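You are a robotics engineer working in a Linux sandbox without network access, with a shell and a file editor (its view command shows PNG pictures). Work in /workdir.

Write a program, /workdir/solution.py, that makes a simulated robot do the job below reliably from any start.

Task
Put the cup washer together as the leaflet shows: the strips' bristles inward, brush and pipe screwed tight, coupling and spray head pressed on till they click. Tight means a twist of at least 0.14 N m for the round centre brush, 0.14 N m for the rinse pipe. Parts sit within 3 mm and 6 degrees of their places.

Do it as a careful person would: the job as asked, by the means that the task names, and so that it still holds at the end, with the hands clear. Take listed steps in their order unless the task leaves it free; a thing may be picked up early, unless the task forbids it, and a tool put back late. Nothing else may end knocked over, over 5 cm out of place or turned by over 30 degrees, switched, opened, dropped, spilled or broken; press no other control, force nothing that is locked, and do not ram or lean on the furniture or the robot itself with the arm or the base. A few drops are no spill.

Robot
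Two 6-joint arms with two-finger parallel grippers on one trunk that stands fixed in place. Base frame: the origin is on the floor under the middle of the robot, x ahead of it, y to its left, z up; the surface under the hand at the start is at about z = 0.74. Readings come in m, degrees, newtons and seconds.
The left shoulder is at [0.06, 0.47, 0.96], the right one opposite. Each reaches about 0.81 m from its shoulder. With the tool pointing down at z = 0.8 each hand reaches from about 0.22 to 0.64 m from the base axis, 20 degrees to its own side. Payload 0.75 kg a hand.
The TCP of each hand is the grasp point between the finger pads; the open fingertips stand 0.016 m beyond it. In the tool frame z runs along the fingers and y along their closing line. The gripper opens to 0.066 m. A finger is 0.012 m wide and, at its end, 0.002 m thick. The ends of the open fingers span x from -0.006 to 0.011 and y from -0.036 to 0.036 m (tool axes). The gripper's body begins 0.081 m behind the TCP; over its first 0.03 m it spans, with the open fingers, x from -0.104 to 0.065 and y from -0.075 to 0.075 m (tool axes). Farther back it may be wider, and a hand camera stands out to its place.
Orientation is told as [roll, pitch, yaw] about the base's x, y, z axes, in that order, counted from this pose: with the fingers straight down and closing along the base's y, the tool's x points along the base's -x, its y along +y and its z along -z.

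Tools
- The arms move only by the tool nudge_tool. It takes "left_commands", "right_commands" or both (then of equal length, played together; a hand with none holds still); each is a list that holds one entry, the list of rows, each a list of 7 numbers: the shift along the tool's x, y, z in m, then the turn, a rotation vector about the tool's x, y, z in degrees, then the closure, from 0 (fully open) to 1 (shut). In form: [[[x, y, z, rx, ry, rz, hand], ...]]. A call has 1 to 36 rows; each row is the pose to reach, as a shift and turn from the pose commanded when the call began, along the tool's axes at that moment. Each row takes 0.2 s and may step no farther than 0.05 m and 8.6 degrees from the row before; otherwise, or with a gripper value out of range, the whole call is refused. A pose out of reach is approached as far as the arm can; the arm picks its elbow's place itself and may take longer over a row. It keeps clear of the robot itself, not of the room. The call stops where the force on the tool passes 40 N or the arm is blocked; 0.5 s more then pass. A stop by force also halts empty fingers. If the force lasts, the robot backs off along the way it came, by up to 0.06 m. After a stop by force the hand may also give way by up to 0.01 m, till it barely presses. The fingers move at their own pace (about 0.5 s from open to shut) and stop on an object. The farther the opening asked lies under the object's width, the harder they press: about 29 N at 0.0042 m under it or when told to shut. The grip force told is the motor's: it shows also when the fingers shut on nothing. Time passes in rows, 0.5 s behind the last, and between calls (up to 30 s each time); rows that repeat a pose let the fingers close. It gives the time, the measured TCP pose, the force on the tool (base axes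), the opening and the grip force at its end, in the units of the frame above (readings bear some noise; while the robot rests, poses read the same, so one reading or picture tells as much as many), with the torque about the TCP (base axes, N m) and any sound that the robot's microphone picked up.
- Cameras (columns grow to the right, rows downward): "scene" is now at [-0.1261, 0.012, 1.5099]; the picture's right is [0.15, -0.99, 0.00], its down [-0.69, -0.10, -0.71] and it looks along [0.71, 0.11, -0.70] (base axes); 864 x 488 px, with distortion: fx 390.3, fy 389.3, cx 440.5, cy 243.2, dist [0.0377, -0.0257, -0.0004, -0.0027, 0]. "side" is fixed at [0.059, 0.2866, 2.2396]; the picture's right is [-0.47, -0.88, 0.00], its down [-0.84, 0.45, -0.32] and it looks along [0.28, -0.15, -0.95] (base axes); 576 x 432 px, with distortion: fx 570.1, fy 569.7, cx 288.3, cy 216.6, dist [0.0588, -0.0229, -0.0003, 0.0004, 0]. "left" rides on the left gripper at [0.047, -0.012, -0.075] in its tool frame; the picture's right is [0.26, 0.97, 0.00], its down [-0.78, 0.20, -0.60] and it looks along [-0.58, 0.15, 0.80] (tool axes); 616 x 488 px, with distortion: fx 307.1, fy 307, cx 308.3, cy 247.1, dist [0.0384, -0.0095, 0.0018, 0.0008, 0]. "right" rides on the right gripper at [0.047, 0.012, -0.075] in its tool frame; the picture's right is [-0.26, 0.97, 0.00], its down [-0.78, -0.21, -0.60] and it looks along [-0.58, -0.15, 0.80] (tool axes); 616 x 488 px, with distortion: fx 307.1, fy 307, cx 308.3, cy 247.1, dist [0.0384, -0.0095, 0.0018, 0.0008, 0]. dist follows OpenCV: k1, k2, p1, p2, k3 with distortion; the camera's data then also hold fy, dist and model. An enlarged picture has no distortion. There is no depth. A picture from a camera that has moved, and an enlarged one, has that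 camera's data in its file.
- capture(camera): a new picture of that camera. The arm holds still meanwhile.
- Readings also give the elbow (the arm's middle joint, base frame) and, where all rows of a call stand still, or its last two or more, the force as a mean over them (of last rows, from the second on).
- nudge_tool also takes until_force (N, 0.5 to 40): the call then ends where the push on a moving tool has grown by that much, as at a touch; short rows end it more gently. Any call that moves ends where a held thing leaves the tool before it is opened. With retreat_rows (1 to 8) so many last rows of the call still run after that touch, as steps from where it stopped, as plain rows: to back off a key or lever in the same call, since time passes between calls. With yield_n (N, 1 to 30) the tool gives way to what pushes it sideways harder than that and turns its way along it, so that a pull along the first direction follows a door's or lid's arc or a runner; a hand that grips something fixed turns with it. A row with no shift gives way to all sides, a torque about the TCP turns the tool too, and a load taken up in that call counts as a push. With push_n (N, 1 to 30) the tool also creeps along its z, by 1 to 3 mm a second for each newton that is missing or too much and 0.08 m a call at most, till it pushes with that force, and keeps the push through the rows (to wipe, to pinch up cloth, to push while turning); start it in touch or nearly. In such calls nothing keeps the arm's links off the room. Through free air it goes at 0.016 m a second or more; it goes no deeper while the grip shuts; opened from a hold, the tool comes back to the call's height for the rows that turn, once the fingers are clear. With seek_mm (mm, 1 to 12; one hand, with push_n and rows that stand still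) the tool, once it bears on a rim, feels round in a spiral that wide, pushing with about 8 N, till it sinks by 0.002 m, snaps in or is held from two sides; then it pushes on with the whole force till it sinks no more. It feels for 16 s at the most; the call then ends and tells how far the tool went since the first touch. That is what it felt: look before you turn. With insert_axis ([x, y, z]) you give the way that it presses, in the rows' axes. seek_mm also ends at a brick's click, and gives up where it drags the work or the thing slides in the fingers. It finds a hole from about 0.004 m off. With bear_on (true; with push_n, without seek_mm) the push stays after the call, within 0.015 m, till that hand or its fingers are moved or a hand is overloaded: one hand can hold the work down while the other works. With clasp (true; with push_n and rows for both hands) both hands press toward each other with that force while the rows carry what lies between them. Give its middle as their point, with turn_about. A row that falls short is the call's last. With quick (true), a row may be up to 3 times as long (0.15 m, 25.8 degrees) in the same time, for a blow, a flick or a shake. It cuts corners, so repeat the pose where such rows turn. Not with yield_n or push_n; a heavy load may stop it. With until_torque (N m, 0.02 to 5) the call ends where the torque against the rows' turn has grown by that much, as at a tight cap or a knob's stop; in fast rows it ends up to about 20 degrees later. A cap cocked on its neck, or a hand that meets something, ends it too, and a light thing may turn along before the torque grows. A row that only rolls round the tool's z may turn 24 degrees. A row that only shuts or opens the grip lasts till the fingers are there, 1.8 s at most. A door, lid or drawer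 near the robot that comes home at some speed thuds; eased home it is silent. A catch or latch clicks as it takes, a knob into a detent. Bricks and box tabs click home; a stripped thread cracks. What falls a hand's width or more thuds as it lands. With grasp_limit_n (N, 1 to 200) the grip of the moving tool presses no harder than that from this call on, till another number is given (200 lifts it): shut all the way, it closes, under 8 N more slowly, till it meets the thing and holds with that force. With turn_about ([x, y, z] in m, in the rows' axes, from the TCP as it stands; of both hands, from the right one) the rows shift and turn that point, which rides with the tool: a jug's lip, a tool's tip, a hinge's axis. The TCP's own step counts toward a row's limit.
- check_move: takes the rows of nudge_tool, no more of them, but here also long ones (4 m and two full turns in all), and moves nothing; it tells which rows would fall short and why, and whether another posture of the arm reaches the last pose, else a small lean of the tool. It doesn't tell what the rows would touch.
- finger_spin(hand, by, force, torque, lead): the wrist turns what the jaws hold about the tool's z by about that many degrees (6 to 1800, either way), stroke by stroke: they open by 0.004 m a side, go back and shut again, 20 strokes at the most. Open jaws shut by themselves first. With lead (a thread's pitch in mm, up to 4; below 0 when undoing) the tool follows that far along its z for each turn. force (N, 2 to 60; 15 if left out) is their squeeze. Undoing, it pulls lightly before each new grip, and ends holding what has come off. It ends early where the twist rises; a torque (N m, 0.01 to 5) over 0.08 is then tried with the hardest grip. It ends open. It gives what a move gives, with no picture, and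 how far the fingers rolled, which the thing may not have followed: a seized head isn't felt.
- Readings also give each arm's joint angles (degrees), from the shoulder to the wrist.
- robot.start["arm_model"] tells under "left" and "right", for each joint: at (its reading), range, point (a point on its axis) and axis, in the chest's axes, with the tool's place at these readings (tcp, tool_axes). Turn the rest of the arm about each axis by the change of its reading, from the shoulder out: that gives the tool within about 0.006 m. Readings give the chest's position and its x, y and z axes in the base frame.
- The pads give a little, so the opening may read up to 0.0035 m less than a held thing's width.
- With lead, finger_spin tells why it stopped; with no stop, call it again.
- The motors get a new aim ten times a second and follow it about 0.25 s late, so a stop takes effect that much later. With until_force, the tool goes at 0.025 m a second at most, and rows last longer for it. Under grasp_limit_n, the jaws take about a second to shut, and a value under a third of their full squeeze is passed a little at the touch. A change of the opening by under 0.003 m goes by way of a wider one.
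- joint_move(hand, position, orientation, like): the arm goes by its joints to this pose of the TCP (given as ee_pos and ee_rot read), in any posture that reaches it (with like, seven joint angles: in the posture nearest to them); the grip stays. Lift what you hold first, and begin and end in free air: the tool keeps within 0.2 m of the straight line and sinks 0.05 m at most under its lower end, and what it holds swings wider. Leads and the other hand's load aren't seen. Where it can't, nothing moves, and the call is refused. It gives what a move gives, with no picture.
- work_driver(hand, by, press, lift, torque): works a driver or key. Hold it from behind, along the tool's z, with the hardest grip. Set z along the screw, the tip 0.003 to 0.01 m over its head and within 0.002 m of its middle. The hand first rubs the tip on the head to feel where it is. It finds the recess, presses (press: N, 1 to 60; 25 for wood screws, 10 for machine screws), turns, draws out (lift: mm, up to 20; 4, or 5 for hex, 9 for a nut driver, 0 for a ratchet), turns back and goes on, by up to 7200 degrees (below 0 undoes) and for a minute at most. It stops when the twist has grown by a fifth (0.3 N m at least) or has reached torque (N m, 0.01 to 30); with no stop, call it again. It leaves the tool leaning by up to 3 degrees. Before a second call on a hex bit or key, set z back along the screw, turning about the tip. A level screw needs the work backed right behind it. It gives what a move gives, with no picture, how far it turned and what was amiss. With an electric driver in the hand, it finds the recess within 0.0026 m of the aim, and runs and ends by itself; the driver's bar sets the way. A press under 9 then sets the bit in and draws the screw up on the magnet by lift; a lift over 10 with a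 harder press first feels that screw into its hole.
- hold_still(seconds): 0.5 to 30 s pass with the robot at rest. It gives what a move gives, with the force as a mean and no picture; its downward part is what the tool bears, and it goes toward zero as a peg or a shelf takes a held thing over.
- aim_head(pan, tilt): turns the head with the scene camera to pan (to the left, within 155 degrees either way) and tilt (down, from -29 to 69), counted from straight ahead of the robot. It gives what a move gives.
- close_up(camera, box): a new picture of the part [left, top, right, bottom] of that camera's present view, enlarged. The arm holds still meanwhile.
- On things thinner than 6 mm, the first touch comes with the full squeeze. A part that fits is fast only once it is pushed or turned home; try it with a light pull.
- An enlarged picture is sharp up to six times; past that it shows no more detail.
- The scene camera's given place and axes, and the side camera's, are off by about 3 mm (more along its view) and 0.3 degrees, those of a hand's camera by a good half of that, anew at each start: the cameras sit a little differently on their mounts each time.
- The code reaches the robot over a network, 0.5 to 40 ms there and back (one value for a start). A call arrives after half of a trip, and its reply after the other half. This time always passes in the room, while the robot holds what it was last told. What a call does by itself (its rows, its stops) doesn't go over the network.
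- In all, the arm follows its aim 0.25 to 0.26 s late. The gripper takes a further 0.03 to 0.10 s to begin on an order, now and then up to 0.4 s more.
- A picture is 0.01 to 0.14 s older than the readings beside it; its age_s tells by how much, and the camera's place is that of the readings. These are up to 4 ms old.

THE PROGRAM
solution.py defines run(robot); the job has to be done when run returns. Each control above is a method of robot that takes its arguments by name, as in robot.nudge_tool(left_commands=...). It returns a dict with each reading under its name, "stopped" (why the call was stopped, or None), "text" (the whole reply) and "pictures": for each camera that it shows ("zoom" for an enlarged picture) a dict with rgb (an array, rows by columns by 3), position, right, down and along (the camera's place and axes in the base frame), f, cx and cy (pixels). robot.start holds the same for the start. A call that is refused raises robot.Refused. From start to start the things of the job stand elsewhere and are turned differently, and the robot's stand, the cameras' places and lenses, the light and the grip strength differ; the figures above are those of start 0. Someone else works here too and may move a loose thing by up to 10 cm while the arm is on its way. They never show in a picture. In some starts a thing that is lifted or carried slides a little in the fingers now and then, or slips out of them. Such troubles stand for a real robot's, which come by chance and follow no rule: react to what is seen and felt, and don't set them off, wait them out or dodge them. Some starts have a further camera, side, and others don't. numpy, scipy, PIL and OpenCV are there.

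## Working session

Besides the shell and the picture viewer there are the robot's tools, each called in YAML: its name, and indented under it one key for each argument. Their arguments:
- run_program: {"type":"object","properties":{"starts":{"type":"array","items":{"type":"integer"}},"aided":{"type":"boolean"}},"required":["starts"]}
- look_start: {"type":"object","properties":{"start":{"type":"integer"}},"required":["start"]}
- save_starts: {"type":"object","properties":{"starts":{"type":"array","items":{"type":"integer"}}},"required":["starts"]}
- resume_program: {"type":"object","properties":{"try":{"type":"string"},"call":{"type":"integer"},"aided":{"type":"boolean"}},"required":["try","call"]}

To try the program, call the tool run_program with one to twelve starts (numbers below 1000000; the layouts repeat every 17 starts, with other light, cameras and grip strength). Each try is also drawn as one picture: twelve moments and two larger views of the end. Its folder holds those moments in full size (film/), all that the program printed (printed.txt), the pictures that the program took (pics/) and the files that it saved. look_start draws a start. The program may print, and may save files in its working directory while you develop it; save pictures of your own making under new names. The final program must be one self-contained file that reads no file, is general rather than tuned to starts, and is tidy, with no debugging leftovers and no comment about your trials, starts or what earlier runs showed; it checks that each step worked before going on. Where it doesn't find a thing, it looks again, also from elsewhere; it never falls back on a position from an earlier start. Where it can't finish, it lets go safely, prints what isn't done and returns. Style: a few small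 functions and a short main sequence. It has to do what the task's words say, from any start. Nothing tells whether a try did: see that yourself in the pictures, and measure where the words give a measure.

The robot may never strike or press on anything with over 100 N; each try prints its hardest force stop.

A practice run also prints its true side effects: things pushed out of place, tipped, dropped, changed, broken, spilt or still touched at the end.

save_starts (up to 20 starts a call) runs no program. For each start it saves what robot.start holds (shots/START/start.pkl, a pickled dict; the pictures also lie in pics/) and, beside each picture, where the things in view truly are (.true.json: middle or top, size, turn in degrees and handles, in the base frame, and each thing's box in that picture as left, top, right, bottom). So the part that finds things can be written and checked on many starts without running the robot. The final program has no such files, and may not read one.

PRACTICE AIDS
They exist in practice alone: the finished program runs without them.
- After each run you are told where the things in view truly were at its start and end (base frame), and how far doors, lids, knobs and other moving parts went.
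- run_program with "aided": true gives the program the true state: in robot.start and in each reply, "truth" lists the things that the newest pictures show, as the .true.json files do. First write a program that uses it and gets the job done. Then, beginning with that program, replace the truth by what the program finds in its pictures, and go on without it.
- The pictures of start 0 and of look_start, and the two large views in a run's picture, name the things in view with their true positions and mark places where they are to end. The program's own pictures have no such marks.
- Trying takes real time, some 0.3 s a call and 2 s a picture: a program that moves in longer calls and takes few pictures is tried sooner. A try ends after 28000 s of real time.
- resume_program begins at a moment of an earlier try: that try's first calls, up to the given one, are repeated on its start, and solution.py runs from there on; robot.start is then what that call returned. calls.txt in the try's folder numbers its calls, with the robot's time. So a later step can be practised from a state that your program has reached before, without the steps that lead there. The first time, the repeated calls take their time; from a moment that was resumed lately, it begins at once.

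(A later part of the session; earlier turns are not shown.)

View /workdir/runs/001_start0/pics/001_zoom.png

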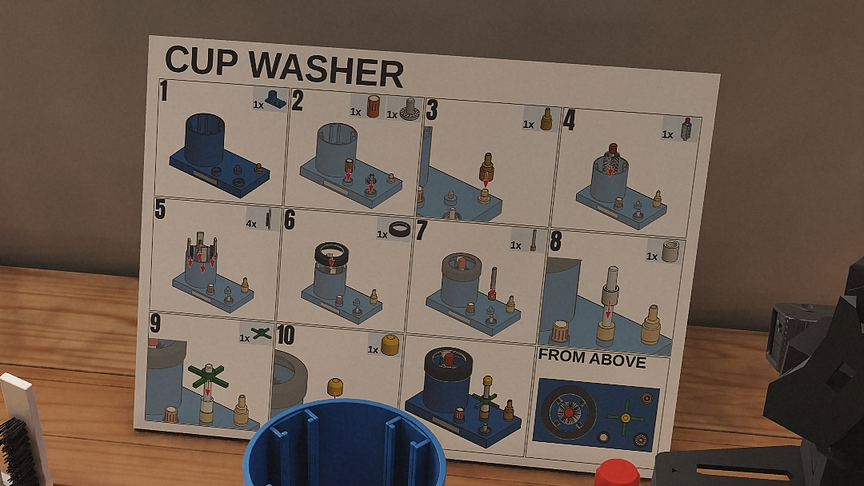

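View /workdir/runs/001_start0/pics/002_zoom.png

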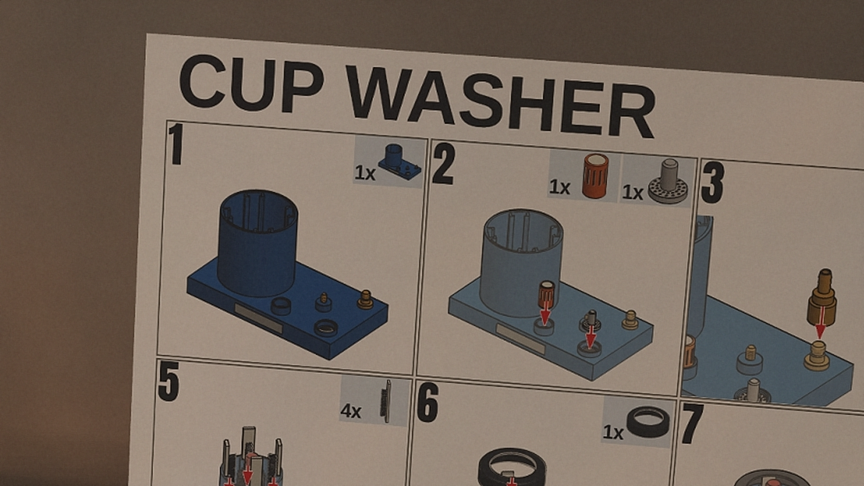

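View /workdir/runs/001_start0/pics/003_zoom.png

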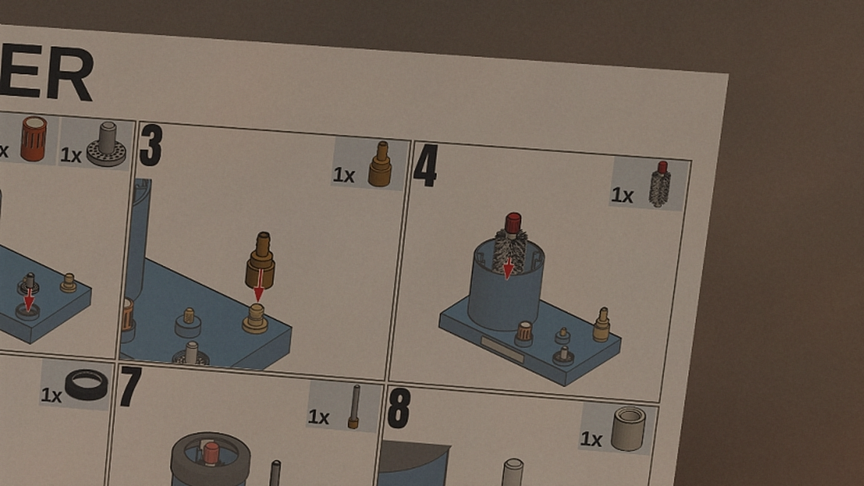

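View /workdir/runs/001_start0/pics/004_zoom.png

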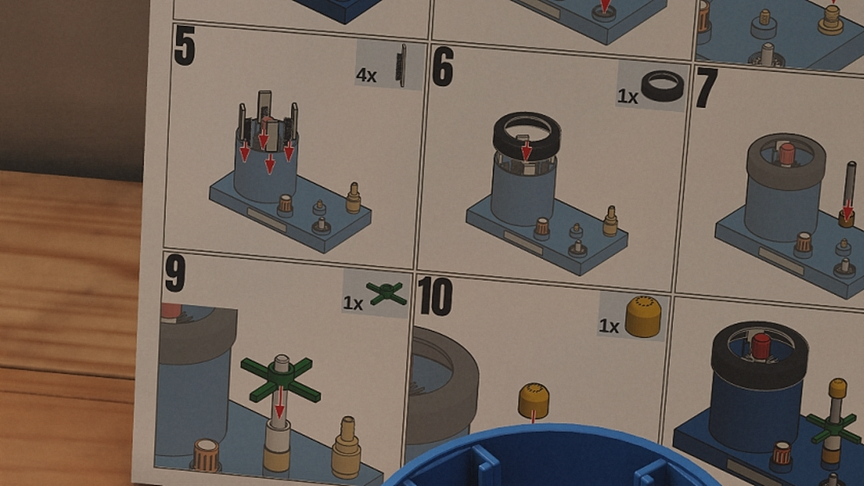

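View /workdir/runs/001_start0/pics/005_zoom.png

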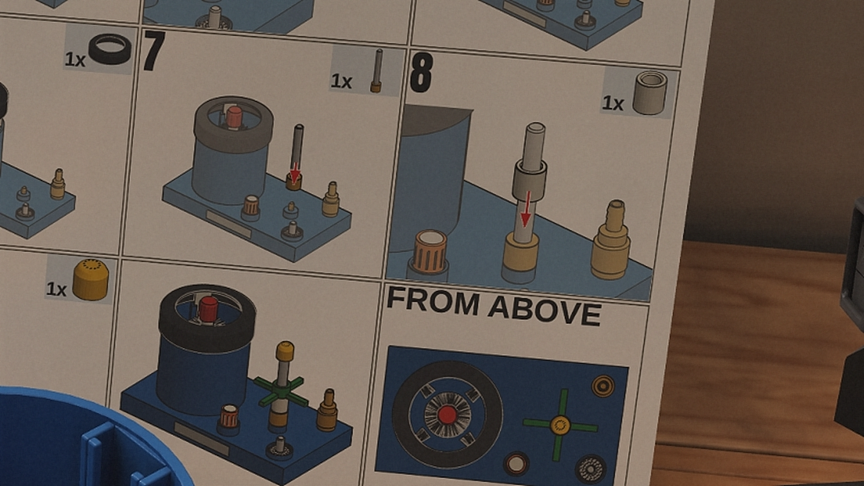

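View /workdir/runs/001_start0/pics/006_zoom.png

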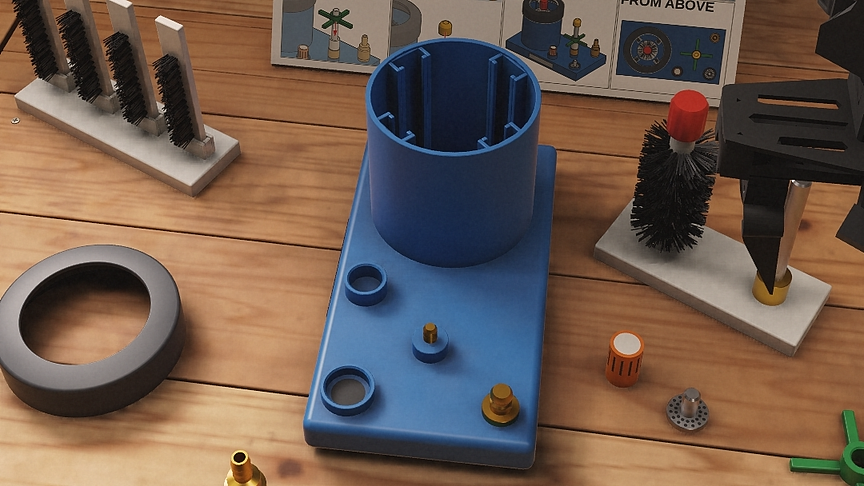

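View /workdir/runs/001_start0/pics/007_zoom.png

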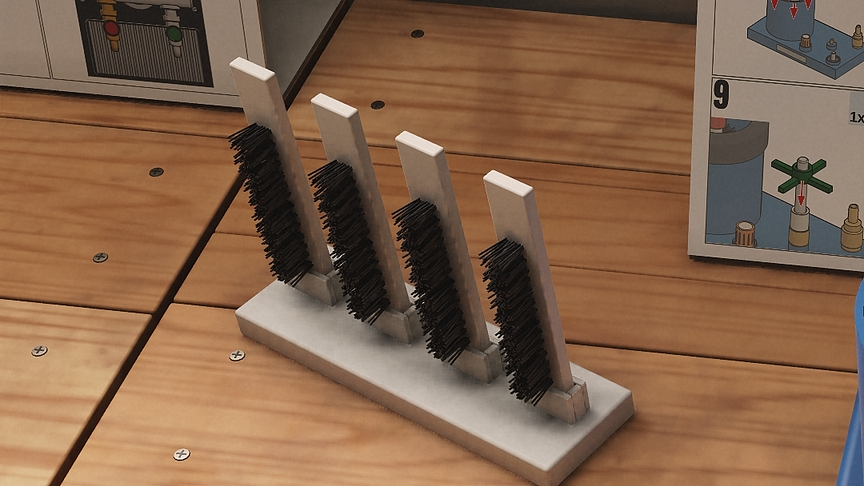

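View /workdir/runs/001_start0/pics/008_zoom.png

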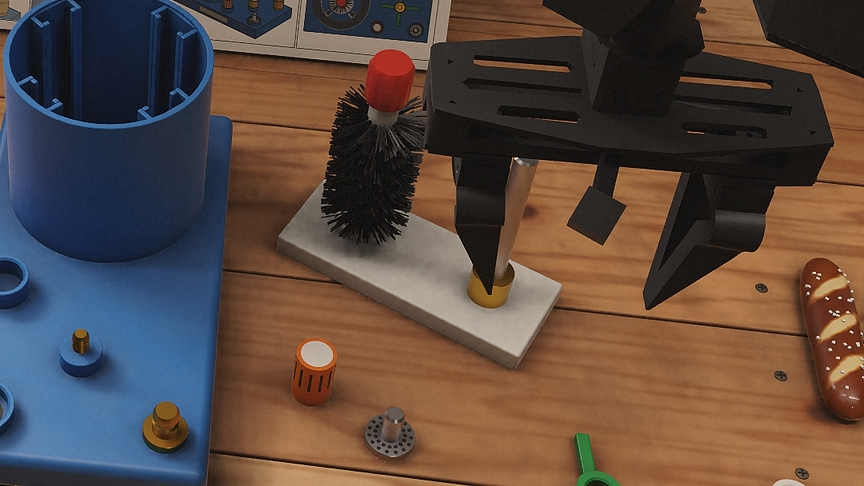

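View /workdir/runs/001_start0/pics/009_zoom.png

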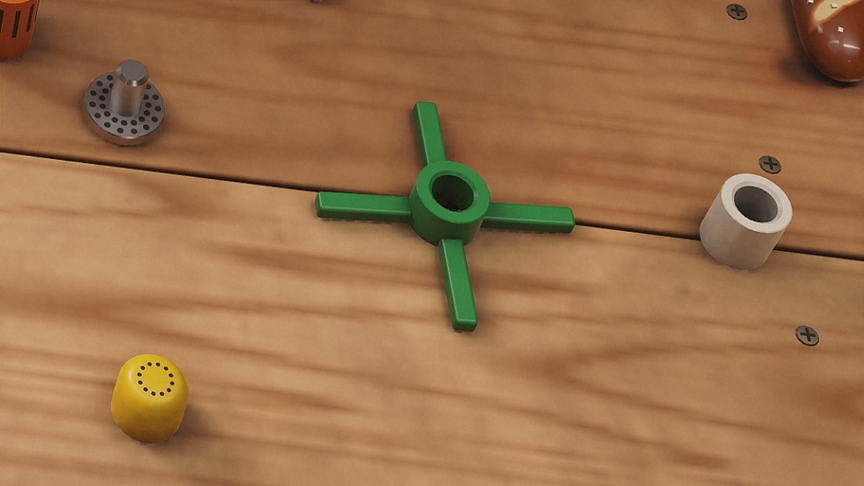

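View /workdir/runs/001_start0/pics/010_zoom.png

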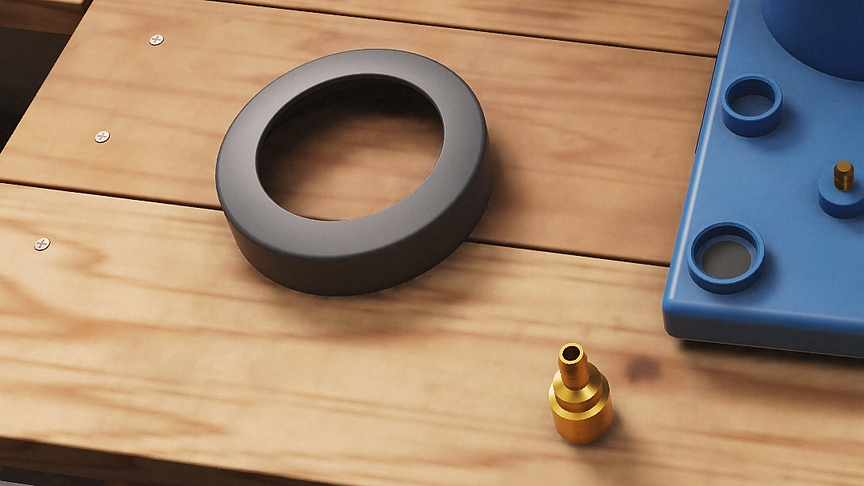

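```bash
cd /workdir; ls shots/1 shots/1/pics; cat > /tmp/a.py <<'EOF'
import pickle, json, numpy as np, cv2
ims=[]
for i in range(17):
    s=pickle.load(open(f'shots/{i}/start.pkl','rb'))
    print(i, list(s['pictures']), s['left_ee_pos'], s['right_ee_pos'], s['head pan, tilt'], s['chest position'], s['pictures']['scene']['position'], s['pictures']['scene']['rgb'].shape, s['pictures']['scene']['f'], s['pictures']['left']['rgb'].shape, s['pictures']['left']['f'])
    t=json.load(open(f'shots/{i}/pics/000_scene.true.json'))
    for th in t['things']:
        print('    ', th['name'], th['centre'], th['size'], th['yaw'], th['tilt'], th['foot_top_z'])
EOF
python3 /tmp/a.py
```

```text
shots/1:
pics
start.pkl

shots/1/pics:
000_left.json
000_left.png
000_left.true.json
000_right.json
000_right.png
000_right.true.json
000_scene.json
000_scene.png
000_scene.true.json
000_side.json
000_side.png
000_side.true.json
0 ['scene', 'right', 'left', 'side'] [0.3148, 0.7273, 1.0039] [0.3263, -0.1347, 1.0056] [8.5, 44.4] [-0.0001, -0.0, 0.9599] [-0.1261  0.012   1.5099] (488, 864, 3) 390.3 (488, 616, 3) 307.1
     blue cup washer [0.483, 0.097, 0.817] [0.296, 0.16, 0.154] -178.0 0 [0.74, 0.894]
     brush strip [0.654, 0.471, 0.826] [0.024, 0.024, 0.14] -114.0 2 [0.755, 0.896]
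     brush strip [0.633, 0.424, 0.826] [0.024, 0.024, 0.14] -114.0 2 [0.755, 0.896]
     brush strip [0.612, 0.377, 0.826] [0.024, 0.024, 0.14] -114.0 2 [0.755, 0.896]
     brush strip [0.59, 0.329, 0.826] [0.024, 0.024, 0.14] -114.0 2 [0.755, 0.896]
     grey pot ring [0.405, 0.35, 0.757] [0.137, 0.137, 0.034] -15.0 0 [0.74, 0.774]
     drain sieve [0.403, -0.091, 0.754] [0.03, 0.03, 0.028] -177.0 0 [0.74, 0.768]
     orange tablet cage [0.431, -0.044, 0.759] [0.024, 0.024, 0.038] -11.0 0 [0.74, 0.778]
     white valve sleeve [0.38, -0.311, 0.753] [0.024, 0.024, 0.026] -26.0 0 [0.74, 0.766]
     green cup rest [0.374, -0.207, 0.749] [0.092, 0.092, 0.018] 94.0 0 [0.74, 0.758]
     round centre brush [0.552, -0.07, 0.831] [0.056, 0.056, 0.151] 63.0 0 [0.756, 0.907]
     brass hose coupling [0.29, 0.201, 0.768] [0.028, 0.028, 0.056] -167.0 0 [0.74, 0.796]
     rinse pipe [0.512, -0.15, 0.818] [0.026, 0.026, 0.125] 63.0 0 [0.756, 0.881]
     yellow spray head [0.283, -0.1, 0.751] [0.024, 0.024, 0.022] 52.0 0 [0.74, 0.762]
     peg holder [0.533, -0.107, 0.755] [0.17, 0.07, 0.031] -117.0 0 [0.74, 0.771]
     mustard dip [0.365, -0.39, 0.751] [0.049, 0.049, 0.022] -93.0 0 [0.74, 0.762]
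1 ['scene', 'right', 'left', 'side'] [0.3803, 0.641, 1.0501] [0.3677, -0.322, 1.0236] [10.0, 45.1] [0.0, 0.0001, 0.9599] [-0.1258  0.0143  1.5076] (488, 864, 3) 334.7 (488, 616, 3) 307.1
     blue cup washer [0.44, -0.056, 0.817] [0.296, 0.16, 0.154] -84.0 0 [0.74, 0.894]
     brush strip [0.614, 0.339, 0.826] [0.024, 0.024, 0.14] -80.0 2 [0.755, 0.896]
     brush strip [0.624, 0.288, 0.826] [0.024, 0.024, 0.14] -80.0 2 [0.755, 0.896]
     brush strip [0.633, 0.237, 0.826] [0.024, 0.024, 0.14] -80.0 2 [0.755, 0.896]
     brush strip [0.643, 0.186, 0.826] [0.024, 0.024, 0.14] -80.0 2 [0.755, 0.896]
     grey pot ring [0.474, 0.212, 0.757] [0.137, 0.137, 0.034] 122.0 0 [0.74, 0.774]
     drain sieve [0.309, -0.129, 0.754] [0.03, 0.03, 0.028] -173.0 0 [0.74, 0.768]
     orange tablet cage [0.324, 0.194, 0.759] [0.024, 0.024, 0.038] 43.0 0 [0.74, 0.778]
     white valve sleeve [0.282, -0.215, 0.753] [0.024, 0.024, 0.026] -107.0 0 [0.74, 0.766]
     green cup rest [0.333, -0.328, 0.749] [0.092, 0.092, 0.018] 82.0 0 [0.74, 0.758]
     round centre brush [0.513, -0.31, 0.831] [0.056, 0.056, 0.151] 105.0 0 [0.756, 0.907]
     brass hose coupling [0.301, 0.049, 0.768] [0.028, 0.028, 0.056] 174.0 0 [0.74, 0.796]
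     rinse pipe [0.536, -0.397, 0.818] [0.026, 0.026, 0.125] 105.0 0 [0.756, 0.881]
     yellow spray head [0.575, -0.174, 0.751] [0.024, 0.024, 0.022] -175.0 0 [0.74, 0.762]
     peg holder [0.524, -0.35, 0.755] [0.17, 0.07, 0.031] -75.0 0 [0.74, 0.771]
     mustard dip [0.365, -0.54, 0.751] [0.049, 0.049, 0.022] -93.0 0 [0.74, 0.762]
2 ['scene', 'right', 'left', 'side'] [0.3381, 0.1014, 0.9766] [0.2932, -0.1978, 1.1047] [4.9, 56.6] [-0.0001, 0.0001, 0.9599] [-0.1368  0.006   1.4936] (488, 864, 3) 371.6 (488, 616, 3) 307.1
     blue cup washer [0.527, 0.018, 0.817] [0.296, 0.16, 0.154] 88.0 0 [0.74, 0.894]
     brush strip [0.475, 0.398, 0.826] [0.024, 0.024, 0.14] -93.0 2 [0.755, 0.896]
     brush strip [0.473, 0.346, 0.826] [0.024, 0.024, 0.14] -93.0 2 [0.755, 0.896]
     brush strip [0.47, 0.294, 0.826] [0.024, 0.024, 0.14] -93.0 2 [0.755, 0.896]
     brush strip [0.468, 0.242, 0.826] [0.024, 0.024, 0.14] -93.0 2 [0.755, 0.896]
     grey pot ring [0.345, 0.284, 0.757] [0.137, 0.137, 0.034] -1.0 0 [0.74, 0.774]
     drain sieve [0.377, -0.178, 0.754] [0.03, 0.03, 0.028] 44.0 0 [0.74, 0.768]
     orange tablet cage [0.283, 0.064, 0.759] [0.024, 0.024, 0.038] 110.0 0 [0.74, 0.778]
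     white valve sleeve [0.607, -0.405, 0.753] [0.024, 0.024, 0.026] -6.0 0 [0.74, 0.766]
     green cup rest [0.393, -0.286, 0.749] [0.092, 0.092, 0.018] -112.0 0 [0.74, 0.758]
     round centre brush [0.627, -0.23, 0.831] [0.056, 0.056, 0.151] 110.0 0 [0.756, 0.907]
     brass hose coupling [0.395, 0.161, 0.768] [0.028, 0.028, 0.056] -101.0 0 [0.74, 0.796]
     rinse pipe [0.658, -0.314, 0.818] [0.026, 0.026, 0.125] 110.0 0 [0.756, 0.881]
     yellow spray head [0.402, -0.036, 0.751] [0.024, 0.024, 0.022] 142.0 0 [0.74, 0.762]
     brush strip holder [0.477, 0.32, 0.757] [0.206, 0.064, 0.034] -93.0 0 [0.74, 0.774]
3 ['scene', 'right', 'left', 'side'] [0.3568, 0.6767, 1.0043] [0.3438, -0.2376, 1.0549] [-2.0, 58.7] [0.0002, -0.0001, 0.9599] [-0.1389 -0.0024  1.4911] (488, 864, 3) 394.1 (488, 616, 3) 307.1
     blue cup washer [0.523, -0.005, 0.817] [0.296, 0.16, 0.154] -88.0 0 [0.74, 0.894]
     brush strip [0.609, 0.393, 0.826] [0.024, 0.024, 0.14] -113.0 2 [0.755, 0.896]
     brush strip [0.588, 0.345, 0.826] [0.024, 0.024, 0.14] -113.0 2 [0.755, 0.896]
     brush strip [0.568, 0.297, 0.826] [0.024, 0.024, 0.14] -113.0 2 [0.755, 0.896]
     brush strip [0.547, 0.249, 0.826] [0.024, 0.024, 0.14] -113.0 2 [0.755, 0.896]
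     grey pot ring [0.381, 0.302, 0.757] [0.137, 0.137, 0.034] 6.0 0 [0.74, 0.774]
     drain sieve [0.375, 0.004, 0.754] [0.03, 0.03, 0.028] -60.0 0 [0.74, 0.768]
     orange tablet cage [0.357, -0.159, 0.759] [0.024, 0.024, 0.038] 8.0 0 [0.74, 0.778]
     white valve sleeve [0.317, 0.167, 0.753] [0.024, 0.024, 0.026] 150.0 0 [0.74, 0.766]
     green cup rest [0.277, -0.328, 0.749] [0.092, 0.092, 0.018] -23.0 0 [0.74, 0.758]
     round centre brush [0.451, -0.273, 0.831] [0.056, 0.056, 0.151] 86.0 0 [0.756, 0.907]
     brass hose coupling [0.344, 0.11, 0.768] [0.028, 0.028, 0.056] 57.0 0 [0.74, 0.796]
     rinse pipe [0.444, -0.363, 0.818] [0.026, 0.026, 0.125] 86.0 0 [0.756, 0.881]
     yellow spray head [0.278, -0.124, 0.751] [0.024, 0.024, 0.022] 94.0 0 [0.74, 0.762]
     peg holder [0.448, -0.315, 0.755] [0.17, 0.07, 0.031] -94.0 0 [0.74, 0.771]
     steel collar [0.59, 0.69, 0.761] [0.021, 0.021, 0.01] 90.0 0 [0.756, 0.766]
4 ['scene', 'right', 'left', 'side'] [0.3597, 0.671, 0.9624] [0.3454, -0.2349, 1.0158] [5.9, 53.0] [0.0002, 0.0001, 0.96] [-0.1333  0.0076  1.4982] (488, 864, 3) 364.0 (488, 616, 3) 307.1
     blue cup washer [0.49, 0.01, 0.817] [0.296, 0.16, 0.154] -90.0 0 [0.74, 0.894]
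     brush strip [0.515, 0.367, 0.826] [0.024, 0.024, 0.14] -88.0 2 [0.755, 0.896]
     brush strip [0.517, 0.315, 0.826] [0.024, 0.024, 0.14] -88.0 2 [0.755, 0.896]
     brush strip [0.519, 0.263, 0.826] [0.024, 0.024, 0.14] -88.0 2 [0.755, 0.896]
     brush strip [0.521, 0.211, 0.826] [0.024, 0.024, 0.14] -88.0 2 [0.755, 0.896]
     grey pot ring [0.353, 0.298, 0.757] [0.137, 0.137, 0.034] 2.0 0 [0.74, 0.774]
     drain sieve [0.591, -0.188, 0.754] [0.03, 0.03, 0.028] -2.0 0 [0.74, 0.768]
     orange tablet cage [0.369, -0.352, 0.759] [0.024, 0.024, 0.038] 65.0 0 [0.74, 0.778]
     white valve sleeve [0.609, -0.027, 0.753] [0.024, 0.024, 0.026] -135.0 0 [0.74, 0.766]
     green cup rest [0.416, -0.235, 0.749] [0.092, 0.092, 0.018] -90.0 0 [0.74, 0.758]
     round centre brush [0.556, -0.279, 0.831] [0.056, 0.056, 0.151] 99.0 0 [0.756, 0.907]
     brass hose coupling [0.342, -0.019, 0.768] [0.028, 0.028, 0.056] -109.0 0 [0.74, 0.796]
     rinse pipe [0.57, -0.368, 0.818] [0.026, 0.026, 0.125] 99.0 0 [0.756, 0.881]
     yellow spray head [0.672, -0.287, 0.751] [0.024, 0.024, 0.022] 22.0 0 [0.74, 0.762]
     steel collar [0.59, 0.69, 0.761] [0.021, 0.021, 0.01] 90.0 0 [0.756, 0.766]
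     white bearing ring [0.59, 0.745, 0.767] [0.022, 0.022, 0.005] 90.0 0 [0.765, 0.77]
5 ['scene', 'right', 'left', 'side'] [0.3356, 0.706, 1.0347] [0.326, -0.136, 1.0424] [12.5, 47.9] [0.0001, -0.0002, 0.9602] [-0.13   0.017  1.505] (488, 864, 3) 402.9 (488, 616, 3) 307.1
     blue cup washer [0.499, 0.039, 0.817] [0.296, 0.16, 0.154] -86.0 0 [0.74, 0.894]
     brush strip [0.618, 0.436, 0.826] [0.024, 0.024, 0.14] -99.0 2 [0.755, 0.896]
     brush strip [0.61, 0.384, 0.826] [0.024, 0.024, 0.14] -99.0 2 [0.755, 0.896]
     brush strip [0.602, 0.333, 0.826] [0.024, 0.024, 0.14] -99.0 2 [0.755, 0.896]
     brush strip [0.594, 0.282, 0.826] [0.024, 0.024, 0.14] -99.0 2 [0.755, 0.896]
     grey pot ring [0.433, 0.404, 0.757] [0.137, 0.137, 0.034] -67.0 0 [0.74, 0.774]
     drain sieve [0.336, -0.028, 0.754] [0.03, 0.03, 0.028] 131.0 0 [0.74, 0.768]
     orange tablet cage [0.701, 0.16, 0.759] [0.024, 0.024, 0.038] -83.0 0 [0.74, 0.778]
     white valve sleeve [0.643, -0.101, 0.753] [0.024, 0.024, 0.026] -48.0 0 [0.74, 0.766]
     green cup rest [0.408, -0.211, 0.749] [0.092, 0.092, 0.018] 160.0 0 [0.74, 0.758]
     round centre brush [0.663, -0.223, 0.831] [0.056, 0.056, 0.151] 71.0 0 [0.756, 0.907]
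     brass hose coupling [0.359, 0.028, 0.768] [0.028, 0.028, 0.056] 47.0 0 [0.74, 0.796]
     rinse pipe [0.633, -0.307, 0.818] [0.026, 0.026, 0.125] 71.0 0 [0.756, 0.881]
     yellow spray head [0.374, 0.094, 0.751] [0.024, 0.024, 0.022] -157.0 0 [0.74, 0.762]
     steel collar [0.64, 0.74, 0.761] [0.021, 0.021, 0.01] 90.0 0 [0.756, 0.766]
     white bearing ring [0.64, 0.795, 0.767] [0.022, 0.022, 0.005] 90.0 0 [0.765, 0.77]
6 ['scene', 'right', 'left', 'side'] [0.3539, 0.683, 1.056] [0.3044, -0.1805, 1.0895] [3.6, 50.3] [0.0001, 0.0001, 0.96] [-0.1304  0.0048  1.5017] (488, 864, 3) 358.3 (488, 616, 3) 307.1
     blue cup washer [0.564, -0.006, 0.817] [0.296, 0.16, 0.154] -116.0 0 [0.74, 0.894]
     brush strip [0.592, 0.391, 0.826] [0.024, 0.024, 0.14] -90.0 2 [0.755, 0.896]
     brush strip [0.592, 0.339, 0.826] [0.024, 0.024, 0.14] -90.0 2 [0.755, 0.896]
     brush strip [0.593, 0.287, 0.826] [0.024, 0.024, 0.14] -90.0 2 [0.755, 0.896]
     brush strip [0.593, 0.235, 0.826] [0.024, 0.024, 0.14] -90.0 2 [0.755, 0.896]
     grey pot ring [0.415, 0.257, 0.757] [0.137, 0.137, 0.034] 98.0 0 [0.74, 0.774]
     drain sieve [0.305, 0.036, 0.754] [0.03, 0.03, 0.028] 40.0 0 [0.74, 0.768]
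     orange tablet cage [0.362, 0.022, 0.759] [0.024, 0.024, 0.038] 24.0 0 [0.74, 0.778]
     white valve sleeve [0.299, -0.129, 0.753] [0.024, 0.024, 0.026] -32.0 0 [0.74, 0.766]
     green cup rest [0.445, -0.366, 0.749] [0.092, 0.092, 0.018] -12.0 0 [0.74, 0.758]
     round centre brush [0.57, -0.245, 0.831] [0.056, 0.056, 0.151] 93.0 0 [0.756, 0.907]
     brass hose coupling [0.3, 0.22, 0.768] [0.028, 0.028, 0.056] 93.0 0 [0.74, 0.796]
     rinse pipe [0.575, -0.334, 0.818] [0.026, 0.026, 0.125] 93.0 0 [0.756, 0.881]
     yellow spray head [0.386, -0.155, 0.751] [0.024, 0.024, 0.022] 65.0 0 [0.74, 0.762]
     white bearing ring [0.59, 0.745, 0.767] [0.022, 0.022, 0.005] 90.0 0 [0.765, 0.77]
     steel collar [0.59, 0.69, 0.761] [0.021, 0.021, 0.01] 90.0 0 [0.756, 0.766]
7 ['scene', 'right', 'left', 'side'] [0.3472, 0.6888, 0.9703] [0.3543, -0.2214, 1.0663] [-9.6, 57.9] [-0.0001, 0.0002, 0.9599] [-0.139  -0.0115  1.492 ] (488, 864, 3) 332.9 (488, 616, 3) 307.1
     blue cup washer [0.493, -0.006, 0.817] [0.296, 0.16, 0.154] 166.0 0 [0.74, 0.894]
     brush strip [0.578, 0.375, 0.826] [0.024, 0.024, 0.14] -71.0 2 [0.755, 0.896]
     brush strip [0.595, 0.326, 0.826] [0.024, 0.024, 0.14] -71.0 2 [0.755, 0.896]
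     brush strip [0.612, 0.277, 0.826] [0.024, 0.024, 0.14] -71.0 2 [0.755, 0.896]
     brush strip [0.629, 0.227, 0.826] [0.024, 0.024, 0.14] -71.0 2 [0.755, 0.896]
     grey pot ring [0.436, 0.272, 0.757] [0.137, 0.137, 0.034] 59.0 0 [0.74, 0.774]
     drain sieve [0.283, 0.059, 0.754] [0.03, 0.03, 0.028] -152.0 0 [0.74, 0.768]
     orange tablet cage [0.539, -0.165, 0.759] [0.024, 0.024, 0.038] -38.0 0 [0.74, 0.778]
     white valve sleeve [0.443, -0.179, 0.753] [0.024, 0.024, 0.026] 177.0 0 [0.74, 0.766]
     green cup rest [0.361, -0.31, 0.749] [0.092, 0.092, 0.018] -169.0 0 [0.74, 0.758]
     round centre brush [0.654, -0.205, 0.831] [0.056, 0.056, 0.151] 73.0 0 [0.756, 0.907]
     brass hose coupling [0.274, -0.205, 0.768] [0.028, 0.028, 0.056] -9.0 0 [0.74, 0.796]
     rinse pipe [0.627, -0.291, 0.818] [0.026, 0.026, 0.125] 73.0 0 [0.756, 0.881]
     yellow spray head [0.515, -0.289, 0.751] [0.024, 0.024, 0.022] -97.0 0 [0.74, 0.762]
     steel collar [0.59, 0.69, 0.761] [0.021, 0.021, 0.01] 90.0 0 [0.756, 0.766]
     white bearing ring [0.59, 0.745, 0.767] [0.022, 0.022, 0.005] 90.0 0 [0.765, 0.77]
8 ['scene', 'right', 'left', 'side'] [0.3256, 0.2634, 1.0687] [0.346, -0.0629, 0.9704] [22.2, 49.8] [0.0, 0.0001, 0.9598] [-0.1356  0.0291  1.5024] (488, 864, 3) 338.2 (488, 616, 3) 307.1
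     blue cup washer [0.474, 0.133, 0.817] [0.296, 0.16, 0.154] -86.0 0 [0.74, 0.894]
     brush strip [0.573, 0.505, 0.826] [0.024, 0.024, 0.14] -96.0 2 [0.755, 0.896]
     brush strip [0.568, 0.453, 0.826] [0.024, 0.024, 0.14] -96.0 2 [0.755, 0.896]
     brush strip [0.563, 0.402, 0.826] [0.024, 0.024, 0.14] -96.0 2 [0.755, 0.896]
     brush strip [0.557, 0.35, 0.826] [0.024, 0.024, 0.14] -96.0 2 [0.755, 0.896]
     grey pot ring [0.404, 0.477, 0.757] [0.137, 0.137, 0.034] -149.0 0 [0.74, 0.774]
     drain sieve [0.603, 0.193, 0.754] [0.03, 0.03, 0.028] -53.0 0 [0.74, 0.768]
     orange tablet cage [0.352, 0.163, 0.759] [0.024, 0.024, 0.038] 179.0 0 [0.74, 0.778]
     white valve sleeve [0.288, -0.221, 0.753] [0.024, 0.024, 0.026] 99.0 0 [0.74, 0.766]
     green cup rest [0.372, -0.1, 0.749] [0.092, 0.092, 0.018] 16.0 0 [0.74, 0.758]
     round centre brush [0.557, -0.133, 0.831] [0.056, 0.056, 0.151] 62.0 0 [0.756, 0.907]
     brass hose coupling [0.345, 0.025, 0.768] [0.028, 0.028, 0.056] 112.0 0 [0.74, 0.796]
     rinse pipe [0.514, -0.212, 0.818] [0.026, 0.026, 0.125] 62.0 0 [0.756, 0.881]
     yellow spray head [0.277, -0.092, 0.751] [0.024, 0.024, 0.022] -139.0 0 [0.74, 0.762]
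     peg holder [0.537, -0.17, 0.755] [0.17, 0.07, 0.031] -118.0 0 [0.74, 0.771]
     mustard dip [0.365, -0.39, 0.751] [0.049, 0.049, 0.022] -93.0 0 [0.74, 0.762]
9 ['scene', 'right', 'left', 'side'] [0.3317, 0.1227, 0.9922] [0.3151, -0.1609, 1.0542] [19.7, 58.7] [-0.0, 0.0001, 0.9601] [-0.1429  0.0229  1.4911] (488, 864, 3) 346.9 (488, 616, 3) 307.1
     blue cup washer [0.448, 0.07, 0.817] [0.296, 0.16, 0.154] -86.0 0 [0.74, 0.894]
     brush strip [0.458, 0.432, 0.826] [0.024, 0.024, 0.14] -92.0 2 [0.755, 0.896]
     brush strip [0.455, 0.38, 0.826] [0.024, 0.024, 0.14] -92.0 2 [0.755, 0.896]
     brush strip [0.453, 0.328, 0.826] [0.024, 0.024, 0.14] -92.0 2 [0.755, 0.896]
     brush strip [0.451, 0.276, 0.826] [0.024, 0.024, 0.14] -92.0 2 [0.755, 0.896]
     grey pot ring [0.326, 0.32, 0.757] [0.137, 0.137, 0.034] 79.0 0 [0.74, 0.774]
     drain sieve [0.292, 0.022, 0.754] [0.03, 0.03, 0.028] 173.0 0 [0.74, 0.768]
     orange tablet cage [0.605, 0.063, 0.759] [0.024, 0.024, 0.038] 145.0 0 [0.74, 0.778]
     white valve sleeve [0.384, -0.314, 0.753] [0.024, 0.024, 0.026] -55.0 0 [0.74, 0.766]
     green cup rest [0.345, -0.174, 0.749] [0.092, 0.092, 0.018] -28.0 0 [0.74, 0.758]
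     round centre brush [0.479, -0.209, 0.831] [0.056, 0.056, 0.151] 90.0 0 [0.756, 0.907]
     brass hose coupling [0.294, 0.177, 0.768] [0.028, 0.028, 0.056] -14.0 0 [0.74, 0.796]
     rinse pipe [0.479, -0.299, 0.818] [0.026, 0.026, 0.125] 90.0 0 [0.756, 0.881]
     yellow spray head [0.323, -0.288, 0.751] [0.024, 0.024, 0.022] -87.0 0 [0.74, 0.762]
     peg holder [0.479, -0.251, 0.755] [0.17, 0.07, 0.031] -90.0 0 [0.74, 0.771]
     brush strip holder [0.46, 0.354, 0.757] [0.206, 0.064, 0.034] -92.0 0 [0.74, 0.774]
10 ['scene', 'right', 'left', 'side'] [0.338, 0.7017, 1.0135] [0.3058, -0.177, 1.0967] [16.4, 47.6] [-0.0001, 0.0001, 0.96] [-0.1311  0.0223  1.5054] (488, 864, 3) 381.5 (488, 616, 3) 307.1
     blue cup washer [0.635, 0.096, 0.817] [0.296, 0.16, 0.154] 177.0 0 [0.74, 0.894]
     brush strip [0.591, 0.42, 0.826] [0.024, 0.024, 0.14] -89.0 2 [0.755, 0.896]
     brush strip [0.592, 0.368, 0.826] [0.024, 0.024, 0.14] -89.0 2 [0.755, 0.896]
     brush strip [0.592, 0.316, 0.826] [0.024, 0.024, 0.14] -89.0 2 [0.755, 0.896]
     brush strip [0.593, 0.264, 0.826] [0.024, 0.024, 0.14] -89.0 2 [0.755, 0.896]
     grey pot ring [0.437, 0.338, 0.757] [0.137, 0.137, 0.034] -156.0 0 [0.74, 0.774]
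     drain sieve [0.405, -0.205, 0.754] [0.03, 0.03, 0.028] 98.0 0 [0.74, 0.768]
     orange tablet cage [0.512, -0.113, 0.759] [0.024, 0.024, 0.038] 18.0 0 [0.74, 0.778]
     white valve sleeve [0.744, -0.246, 0.753] [0.024, 0.024, 0.026] 137.0 0 [0.74, 0.766]
     green cup rest [0.416, -0.297, 0.749] [0.092, 0.092, 0.018] 15.0 0 [0.74, 0.758]
     round centre brush [0.656, -0.112, 0.831] [0.056, 0.056, 0.151] 52.0 0 [0.756, 0.907]
     brass hose coupling [0.426, 0.141, 0.768] [0.028, 0.028, 0.056] -129.0 0 [0.74, 0.796]
     rinse pipe [0.6, -0.182, 0.818] [0.026, 0.026, 0.125] 52.0 0 [0.756, 0.881]
     yellow spray head [0.557, -0.289, 0.751] [0.024, 0.024, 0.022] 34.0 0 [0.74, 0.762]
     steel collar [0.69, 0.74, 0.761] [0.021, 0.021, 0.01] 90.0 0 [0.756, 0.766]
     white bearing ring [0.69, 0.795, 0.767] [0.022, 0.022, 0.005] 90.0 0 [0.765, 0.77]
11 ['scene', 'right', 'left', 'side'] [0.3131, 0.7278, 0.9676] [0.3194, -0.1522, 1.0555] [14.6, 52.9] [0.0, -0.0, 0.9599] [-0.1352  0.0188  1.4984] (488, 864, 3) 347.9 (488, 616, 3) 307.1
     blue cup washer [0.506, 0.082, 0.817] [0.296, 0.16, 0.154] 174.0 0 [0.74, 0.894]
     brush strip [0.61, 0.402, 0.826] [0.024, 0.024, 0.14] -96.0 2 [0.755, 0.896]
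     brush strip [0.605, 0.35, 0.826] [0.024, 0.024, 0.14] -96.0 2 [0.755, 0.896]
     brush strip [0.599, 0.299, 0.826] [0.024, 0.024, 0.14] -96.0 2 [0.755, 0.896]
     brush strip [0.593, 0.247, 0.826] [0.024, 0.024, 0.14] -96.0 2 [0.755, 0.896]
     grey pot ring [0.441, 0.353, 0.757] [0.137, 0.137, 0.034] 81.0 0 [0.74, 0.774]
     drain sieve [0.289, 0.201, 0.754] [0.03, 0.03, 0.028] -65.0 0 [0.74, 0.768]
     orange tablet cage [0.403, -0.217, 0.759] [0.024, 0.024, 0.038] 161.0 0 [0.74, 0.778]
     white valve sleeve [0.309, -0.049, 0.753] [0.024, 0.024, 0.026] -114.0 0 [0.74, 0.766]
     green cup rest [0.339, -0.316, 0.749] [0.092, 0.092, 0.018] -74.0 0 [0.74, 0.758]
     round centre brush [0.596, -0.124, 0.831] [0.056, 0.056, 0.151] 103.0 0 [0.756, 0.907]
     brass hose coupling [0.347, 0.225, 0.768] [0.028, 0.028, 0.056] 86.0 0 [0.74, 0.796]
     rinse pipe [0.617, -0.212, 0.818] [0.026, 0.026, 0.125] 103.0 0 [0.756, 0.881]
     yellow spray head [0.478, -0.11, 0.751] [0.024, 0.024, 0.022] -97.0 0 [0.74, 0.762]
     white bearing ring [0.59, 0.745, 0.767] [0.022, 0.022, 0.005] 90.0 0 [0.765, 0.77]
     steel collar [0.59, 0.69, 0.761] [0.021, 0.021, 0.01] 90.0 0 [0.756, 0.766]
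12 ['scene', 'right', 'left', 'side'] [0.3746, 0.6484, 0.9968] [0.3395, -0.2436, 1.0068] [-1.2, 41.7] [-0.0001, -0.0001, 0.9598] [-0.1231 -0.0018  1.5138] (488, 864, 3) 405.7 (488, 616, 3) 307.1
     blue cup washer [0.526, 0.017, 0.817] [0.296, 0.16, 0.154] 165.0 0 [0.74, 0.894]
     brush strip [0.627, 0.399, 0.826] [0.024, 0.024, 0.14] -102.0 2 [0.755, 0.896]
     brush strip [0.616, 0.348, 0.826] [0.024, 0.024, 0.14] -102.0 2 [0.755, 0.896]
     brush strip [0.606, 0.297, 0.826] [0.024, 0.024, 0.14] -102.0 2 [0.755, 0.896]
     brush strip [0.595, 0.247, 0.826] [0.024, 0.024, 0.14] -102.0 2 [0.755, 0.896]
     grey pot ring [0.368, 0.324, 0.757] [0.137, 0.137, 0.034] 172.0 0 [0.74, 0.774]
     drain sieve [0.295, -0.294, 0.754] [0.03, 0.03, 0.028] -24.0 0 [0.74, 0.768]
     orange tablet cage [0.431, -0.129, 0.759] [0.024, 0.024, 0.038] -168.0 0 [0.74, 0.778]
     white valve sleeve [0.33, 0.078, 0.753] [0.024, 0.024, 0.026] 85.0 0 [0.74, 0.766]
     green cup rest [0.384, -0.38, 0.749] [0.092, 0.092, 0.018] -5.0 0 [0.74, 0.758]
     round centre brush [0.61, -0.27, 0.831] [0.056, 0.056, 0.151] 56.0 0 [0.756, 0.907]
     brass hose coupling [0.467, 0.173, 0.768] [0.028, 0.028, 0.056] 143.0 0 [0.74, 0.796]
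     rinse pipe [0.559, -0.345, 0.818] [0.026, 0.026, 0.125] 56.0 0 [0.756, 0.881]
     yellow spray head [0.535, -0.145, 0.751] [0.024, 0.024, 0.022] -15.0 0 [0.74, 0.762]
     steel collar [0.59, 0.69, 0.761] [0.021, 0.021, 0.01] 90.0 0 [0.756, 0.766]
     white bearing ring [0.59, 0.745, 0.767] [0.022, 0.022, 0.005] 90.0 0 [0.765, 0.77]
13 ['scene', 'right', 'left', 'side'] [0.3409, 0.0938, 1.0288] [0.4419, -0.3174, 1.0151] [-8.4, 55.6] [0.0001, 0.0, 0.9598] [-0.1363 -0.0104  1.4948] (488, 864, 3) 337.6 (488, 616, 3) 307.1
     blue cup washer [0.528, 0.032, 0.817] [0.296, 0.16, 0.154] 40.0 0 [0.74, 0.894]
     brush strip [0.549, 0.388, 0.826] [0.024, 0.024, 0.14] -115.0 2 [0.755, 0.896]
     brush strip [0.528, 0.34, 0.826] [0.024, 0.024, 0.14] -115.0 2 [0.755, 0.896]
     brush strip [0.506, 0.293, 0.826] [0.024, 0.024, 0.14] -115.0 2 [0.755, 0.896]
     brush strip [0.485, 0.246, 0.826] [0.024, 0.024, 0.14] -115.0 2 [0.755, 0.896]
     grey pot ring [0.356, 0.359, 0.757] [0.137, 0.137, 0.034] 95.0 0 [0.74, 0.774]
     drain sieve [0.29, -0.309, 0.754] [0.03, 0.03, 0.028] -2.0 0 [0.74, 0.768]
     orange tablet cage [0.328, -0.11, 0.759] [0.024, 0.024, 0.038] 66.0 0 [0.74, 0.778]
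     white valve sleeve [0.644, -0.434, 0.753] [0.024, 0.024, 0.026] 85.0 0 [0.74, 0.766]
     green cup rest [0.495, -0.243, 0.749] [0.092, 0.092, 0.018] 55.0 0 [0.74, 0.758]
     round centre brush [0.638, -0.248, 0.831] [0.056, 0.056, 0.151] 95.0 0 [0.756, 0.907]
     brass hose coupling [0.38, -0.218, 0.768] [0.028, 0.028, 0.056] 32.0 0 [0.74, 0.796]
     rinse pipe [0.645, -0.338, 0.818] [0.026, 0.026, 0.125] 95.0 0 [0.756, 0.881]
     yellow spray head [0.279, -0.216, 0.751] [0.024, 0.024, 0.022] -10.0 0 [0.74, 0.762]
     salt stick [0.515, -0.465, 0.751] [0.125, 0.031, 0.021] 178.0 0 [0.74, 0.761]
     mustard dip [0.365, -0.49, 0.751] [0.049, 0.049, 0.022] -93.0 0 [0.74, 0.762]
14 ['scene', 'right', 'left', 'side'] [0.343, 0.0832, 0.9715] [0.3476, -0.2323, 1.0884] [16.0, 48.4] [0.0, -0.0001, 0.9599] [-0.1316  0.0216  1.5043] (488, 864, 3) 395.3 (488, 616, 3) 307.1
     blue cup washer [0.489, 0.053, 0.817] [0.296, 0.16, 0.154] -88.0 0 [0.74, 0.894]
     brush strip [0.63, 0.446, 0.826] [0.024, 0.024, 0.14] -96.0 2 [0.755, 0.896]
     brush strip [0.625, 0.395, 0.826] [0.024, 0.024, 0.14] -96.0 2 [0.755, 0.896]
     brush strip [0.62, 0.343, 0.826] [0.024, 0.024, 0.14] -96.0 2 [0.755, 0.896]
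     brush strip [0.615, 0.291, 0.826] [0.024, 0.024, 0.14] -96.0 2 [0.755, 0.896]
     grey pot ring [0.38, 0.35, 0.757] [0.137, 0.137, 0.034] 179.0 0 [0.74, 0.774]
     drain sieve [0.303, -0.116, 0.754] [0.03, 0.03, 0.028] -120.0 0 [0.74, 0.768]
     orange tablet cage [0.347, -0.027, 0.759] [0.024, 0.024, 0.038] -176.0 0 [0.74, 0.778]
     white valve sleeve [0.512, -0.133, 0.753] [0.024, 0.024, 0.026] 153.0 0 [0.74, 0.766]
     green cup rest [0.367, -0.266, 0.749] [0.092, 0.092, 0.018] 13.0 0 [0.74, 0.758]
     round centre brush [0.537, -0.235, 0.831] [0.056, 0.056, 0.151] 97.0 0 [0.756, 0.907]
     brass hose coupling [0.337, 0.102, 0.768] [0.028, 0.028, 0.056] 35.0 0 [0.74, 0.796]
     rinse pipe [0.548, -0.324, 0.818] [0.026, 0.026, 0.125] 97.0 0 [0.756, 0.881]
     yellow spray head [0.454, -0.195, 0.751] [0.024, 0.024, 0.022] 60.0 0 [0.74, 0.762]
     peg holder [0.542, -0.277, 0.755] [0.17, 0.07, 0.031] -83.0 0 [0.74, 0.771]
     mustard dip [0.365, -0.44, 0.751] [0.049, 0.049, 0.022] -93.0 0 [0.74, 0.762]
15 ['scene', 'right', 'left', 'side'] [0.3465, 0.6898, 0.976] [0.3216, -0.1456, 0.9996] [0.6, 41.0] [-0.0, -0.0002, 0.9602] [-1.2260e-01  9.0000e-04  1.5149e+00] (488, 864, 3) 351.6 (488, 616, 3) 307.1
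     blue cup washer [0.491, 0.068, 0.817] [0.296, 0.16, 0.154] -3.0 0 [0.74, 0.894]
     brush strip [0.661, 0.379, 0.826] [0.024, 0.024, 0.14] -96.0 2 [0.755, 0.896]
     brush strip [0.656, 0.327, 0.826] [0.024, 0.024, 0.14] -96.0 2 [0.755, 0.896]
     brush strip [0.651, 0.275, 0.826] [0.024, 0.024, 0.14] -96.0 2 [0.755, 0.896]
     brush strip [0.645, 0.224, 0.826] [0.024, 0.024, 0.14] -96.0 2 [0.755, 0.896]
     grey pot ring [0.435, 0.294, 0.757] [0.137, 0.137, 0.034] 6.0 0 [0.74, 0.774]
     drain sieve [0.384, -0.103, 0.754] [0.03, 0.03, 0.028] -49.0 0 [0.74, 0.768]
     orange tablet cage [0.433, -0.059, 0.759] [0.024, 0.024, 0.038] 89.0 0 [0.74, 0.778]
     white valve sleeve [0.463, -0.268, 0.753] [0.024, 0.024, 0.026] -143.0 0 [0.74, 0.766]
     green cup rest [0.323, -0.354, 0.749] [0.092, 0.092, 0.018] -54.0 0 [0.74, 0.758]
     round centre brush [0.612, -0.149, 0.831] [0.056, 0.056, 0.151] 69.0 0 [0.756, 0.907]
     brass hose coupling [0.297, 0.135, 0.768] [0.028, 0.028, 0.056] -157.0 0 [0.74, 0.796]
     rinse pipe [0.579, -0.233, 0.818] [0.026, 0.026, 0.125] 69.0 0 [0.756, 0.881]
     yellow spray head [0.405, -0.25, 0.751] [0.024, 0.024, 0.022] -139.0 0 [0.74, 0.762]
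     white bearing ring [0.59, 0.745, 0.767] [0.022, 0.022, 0.005] 90.0 0 [0.765, 0.77]
     steel collar [0.59, 0.69, 0.761] [0.021, 0.021, 0.01] 90.0 0 [0.756, 0.766]
16 ['scene', 'right', 'left', 'side'] [0.3528, 0.2258, 1.0698] [0.3338, -0.113, 1.0067] [6.0, 53.7] [0.0001, -0.0001, 0.9599] [-0.134   0.0077  1.4973] (488, 864, 3) 339.2 (488, 616, 3) 307.1
     blue cup washer [0.448, 0.106, 0.817] [0.296, 0.16, 0.154] -89.0 0 [0.74, 0.894]
     brush strip [0.55, 0.462, 0.826] [0.024, 0.024, 0.14] -80.0 2 [0.755, 0.896]
     brush strip [0.559, 0.411, 0.826] [0.024, 0.024, 0.14] -80.0 2 [0.755, 0.896]
     brush strip [0.568, 0.36, 0.826] [0.024, 0.024, 0.14] -80.0 2 [0.755, 0.896]
     brush strip [0.578, 0.309, 0.826] [0.024, 0.024, 0.14] -80.0 2 [0.755, 0.896]
     grey pot ring [0.386, 0.408, 0.757] [0.137, 0.137, 0.034] 96.0 0 [0.74, 0.774]
     drain sieve [0.288, -0.032, 0.754] [0.03, 0.03, 0.028] 85.0 0 [0.74, 0.768]
     orange tablet cage [0.586, 0.197, 0.759] [0.024, 0.024, 0.038] -29.0 0 [0.74, 0.778]
     white valve sleeve [0.578, -0.085, 0.753] [0.024, 0.024, 0.026] -158.0 0 [0.74, 0.766]
     green cup rest [0.301, -0.155, 0.749] [0.092, 0.092, 0.018] -16.0 0 [0.74, 0.758]
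     round centre brush [0.432, -0.128, 0.831] [0.056, 0.056, 0.151] 107.0 0 [0.756, 0.907]
     brass hose coupling [0.32, 0.185, 0.768] [0.028, 0.028, 0.056] 17.0 0 [0.74, 0.796]
     rinse pipe [0.459, -0.214, 0.818] [0.026, 0.026, 0.125] 107.0 0 [0.756, 0.881]
     yellow spray head [0.301, -0.275, 0.751] [0.024, 0.024, 0.022] 171.0 0 [0.74, 0.762]
     peg holder [0.445, -0.168, 0.755] [0.17, 0.07, 0.031] -73.0 0 [0.74, 0.771]
     mustard dip [0.315, -0.39, 0.751] [0.049, 0.049, 0.022] -93.0 0 [0.74, 0.762]
```

```bash
cd /workdir; mkdir -p view; cat > /tmp/a.py <<'EOF'
import pickle, json, numpy as np, cv2
ims=[]
for i in range(17):
    s=pickle.load(open(f'shots/{i}/start.pkl','rb'))
    im=s['pictures']['scene']['rgb'][:,:,::-1].copy()
    cv2.putText(im,str(i),(10,30),0,1,(0,255,255),2)
    ims.append(im)
ims.append(np.zeros_like(ims[0]))
for k in range(3):
    g=ims[k*6:k*6+6]
    cv2.imwrite(f'view/m{k}.png',np.vstack([np.hstack(g[j*2:j*2+2]) for j in range(3)]))
EOF
python3 /tmp/a.py
```

```text
(no output)
```

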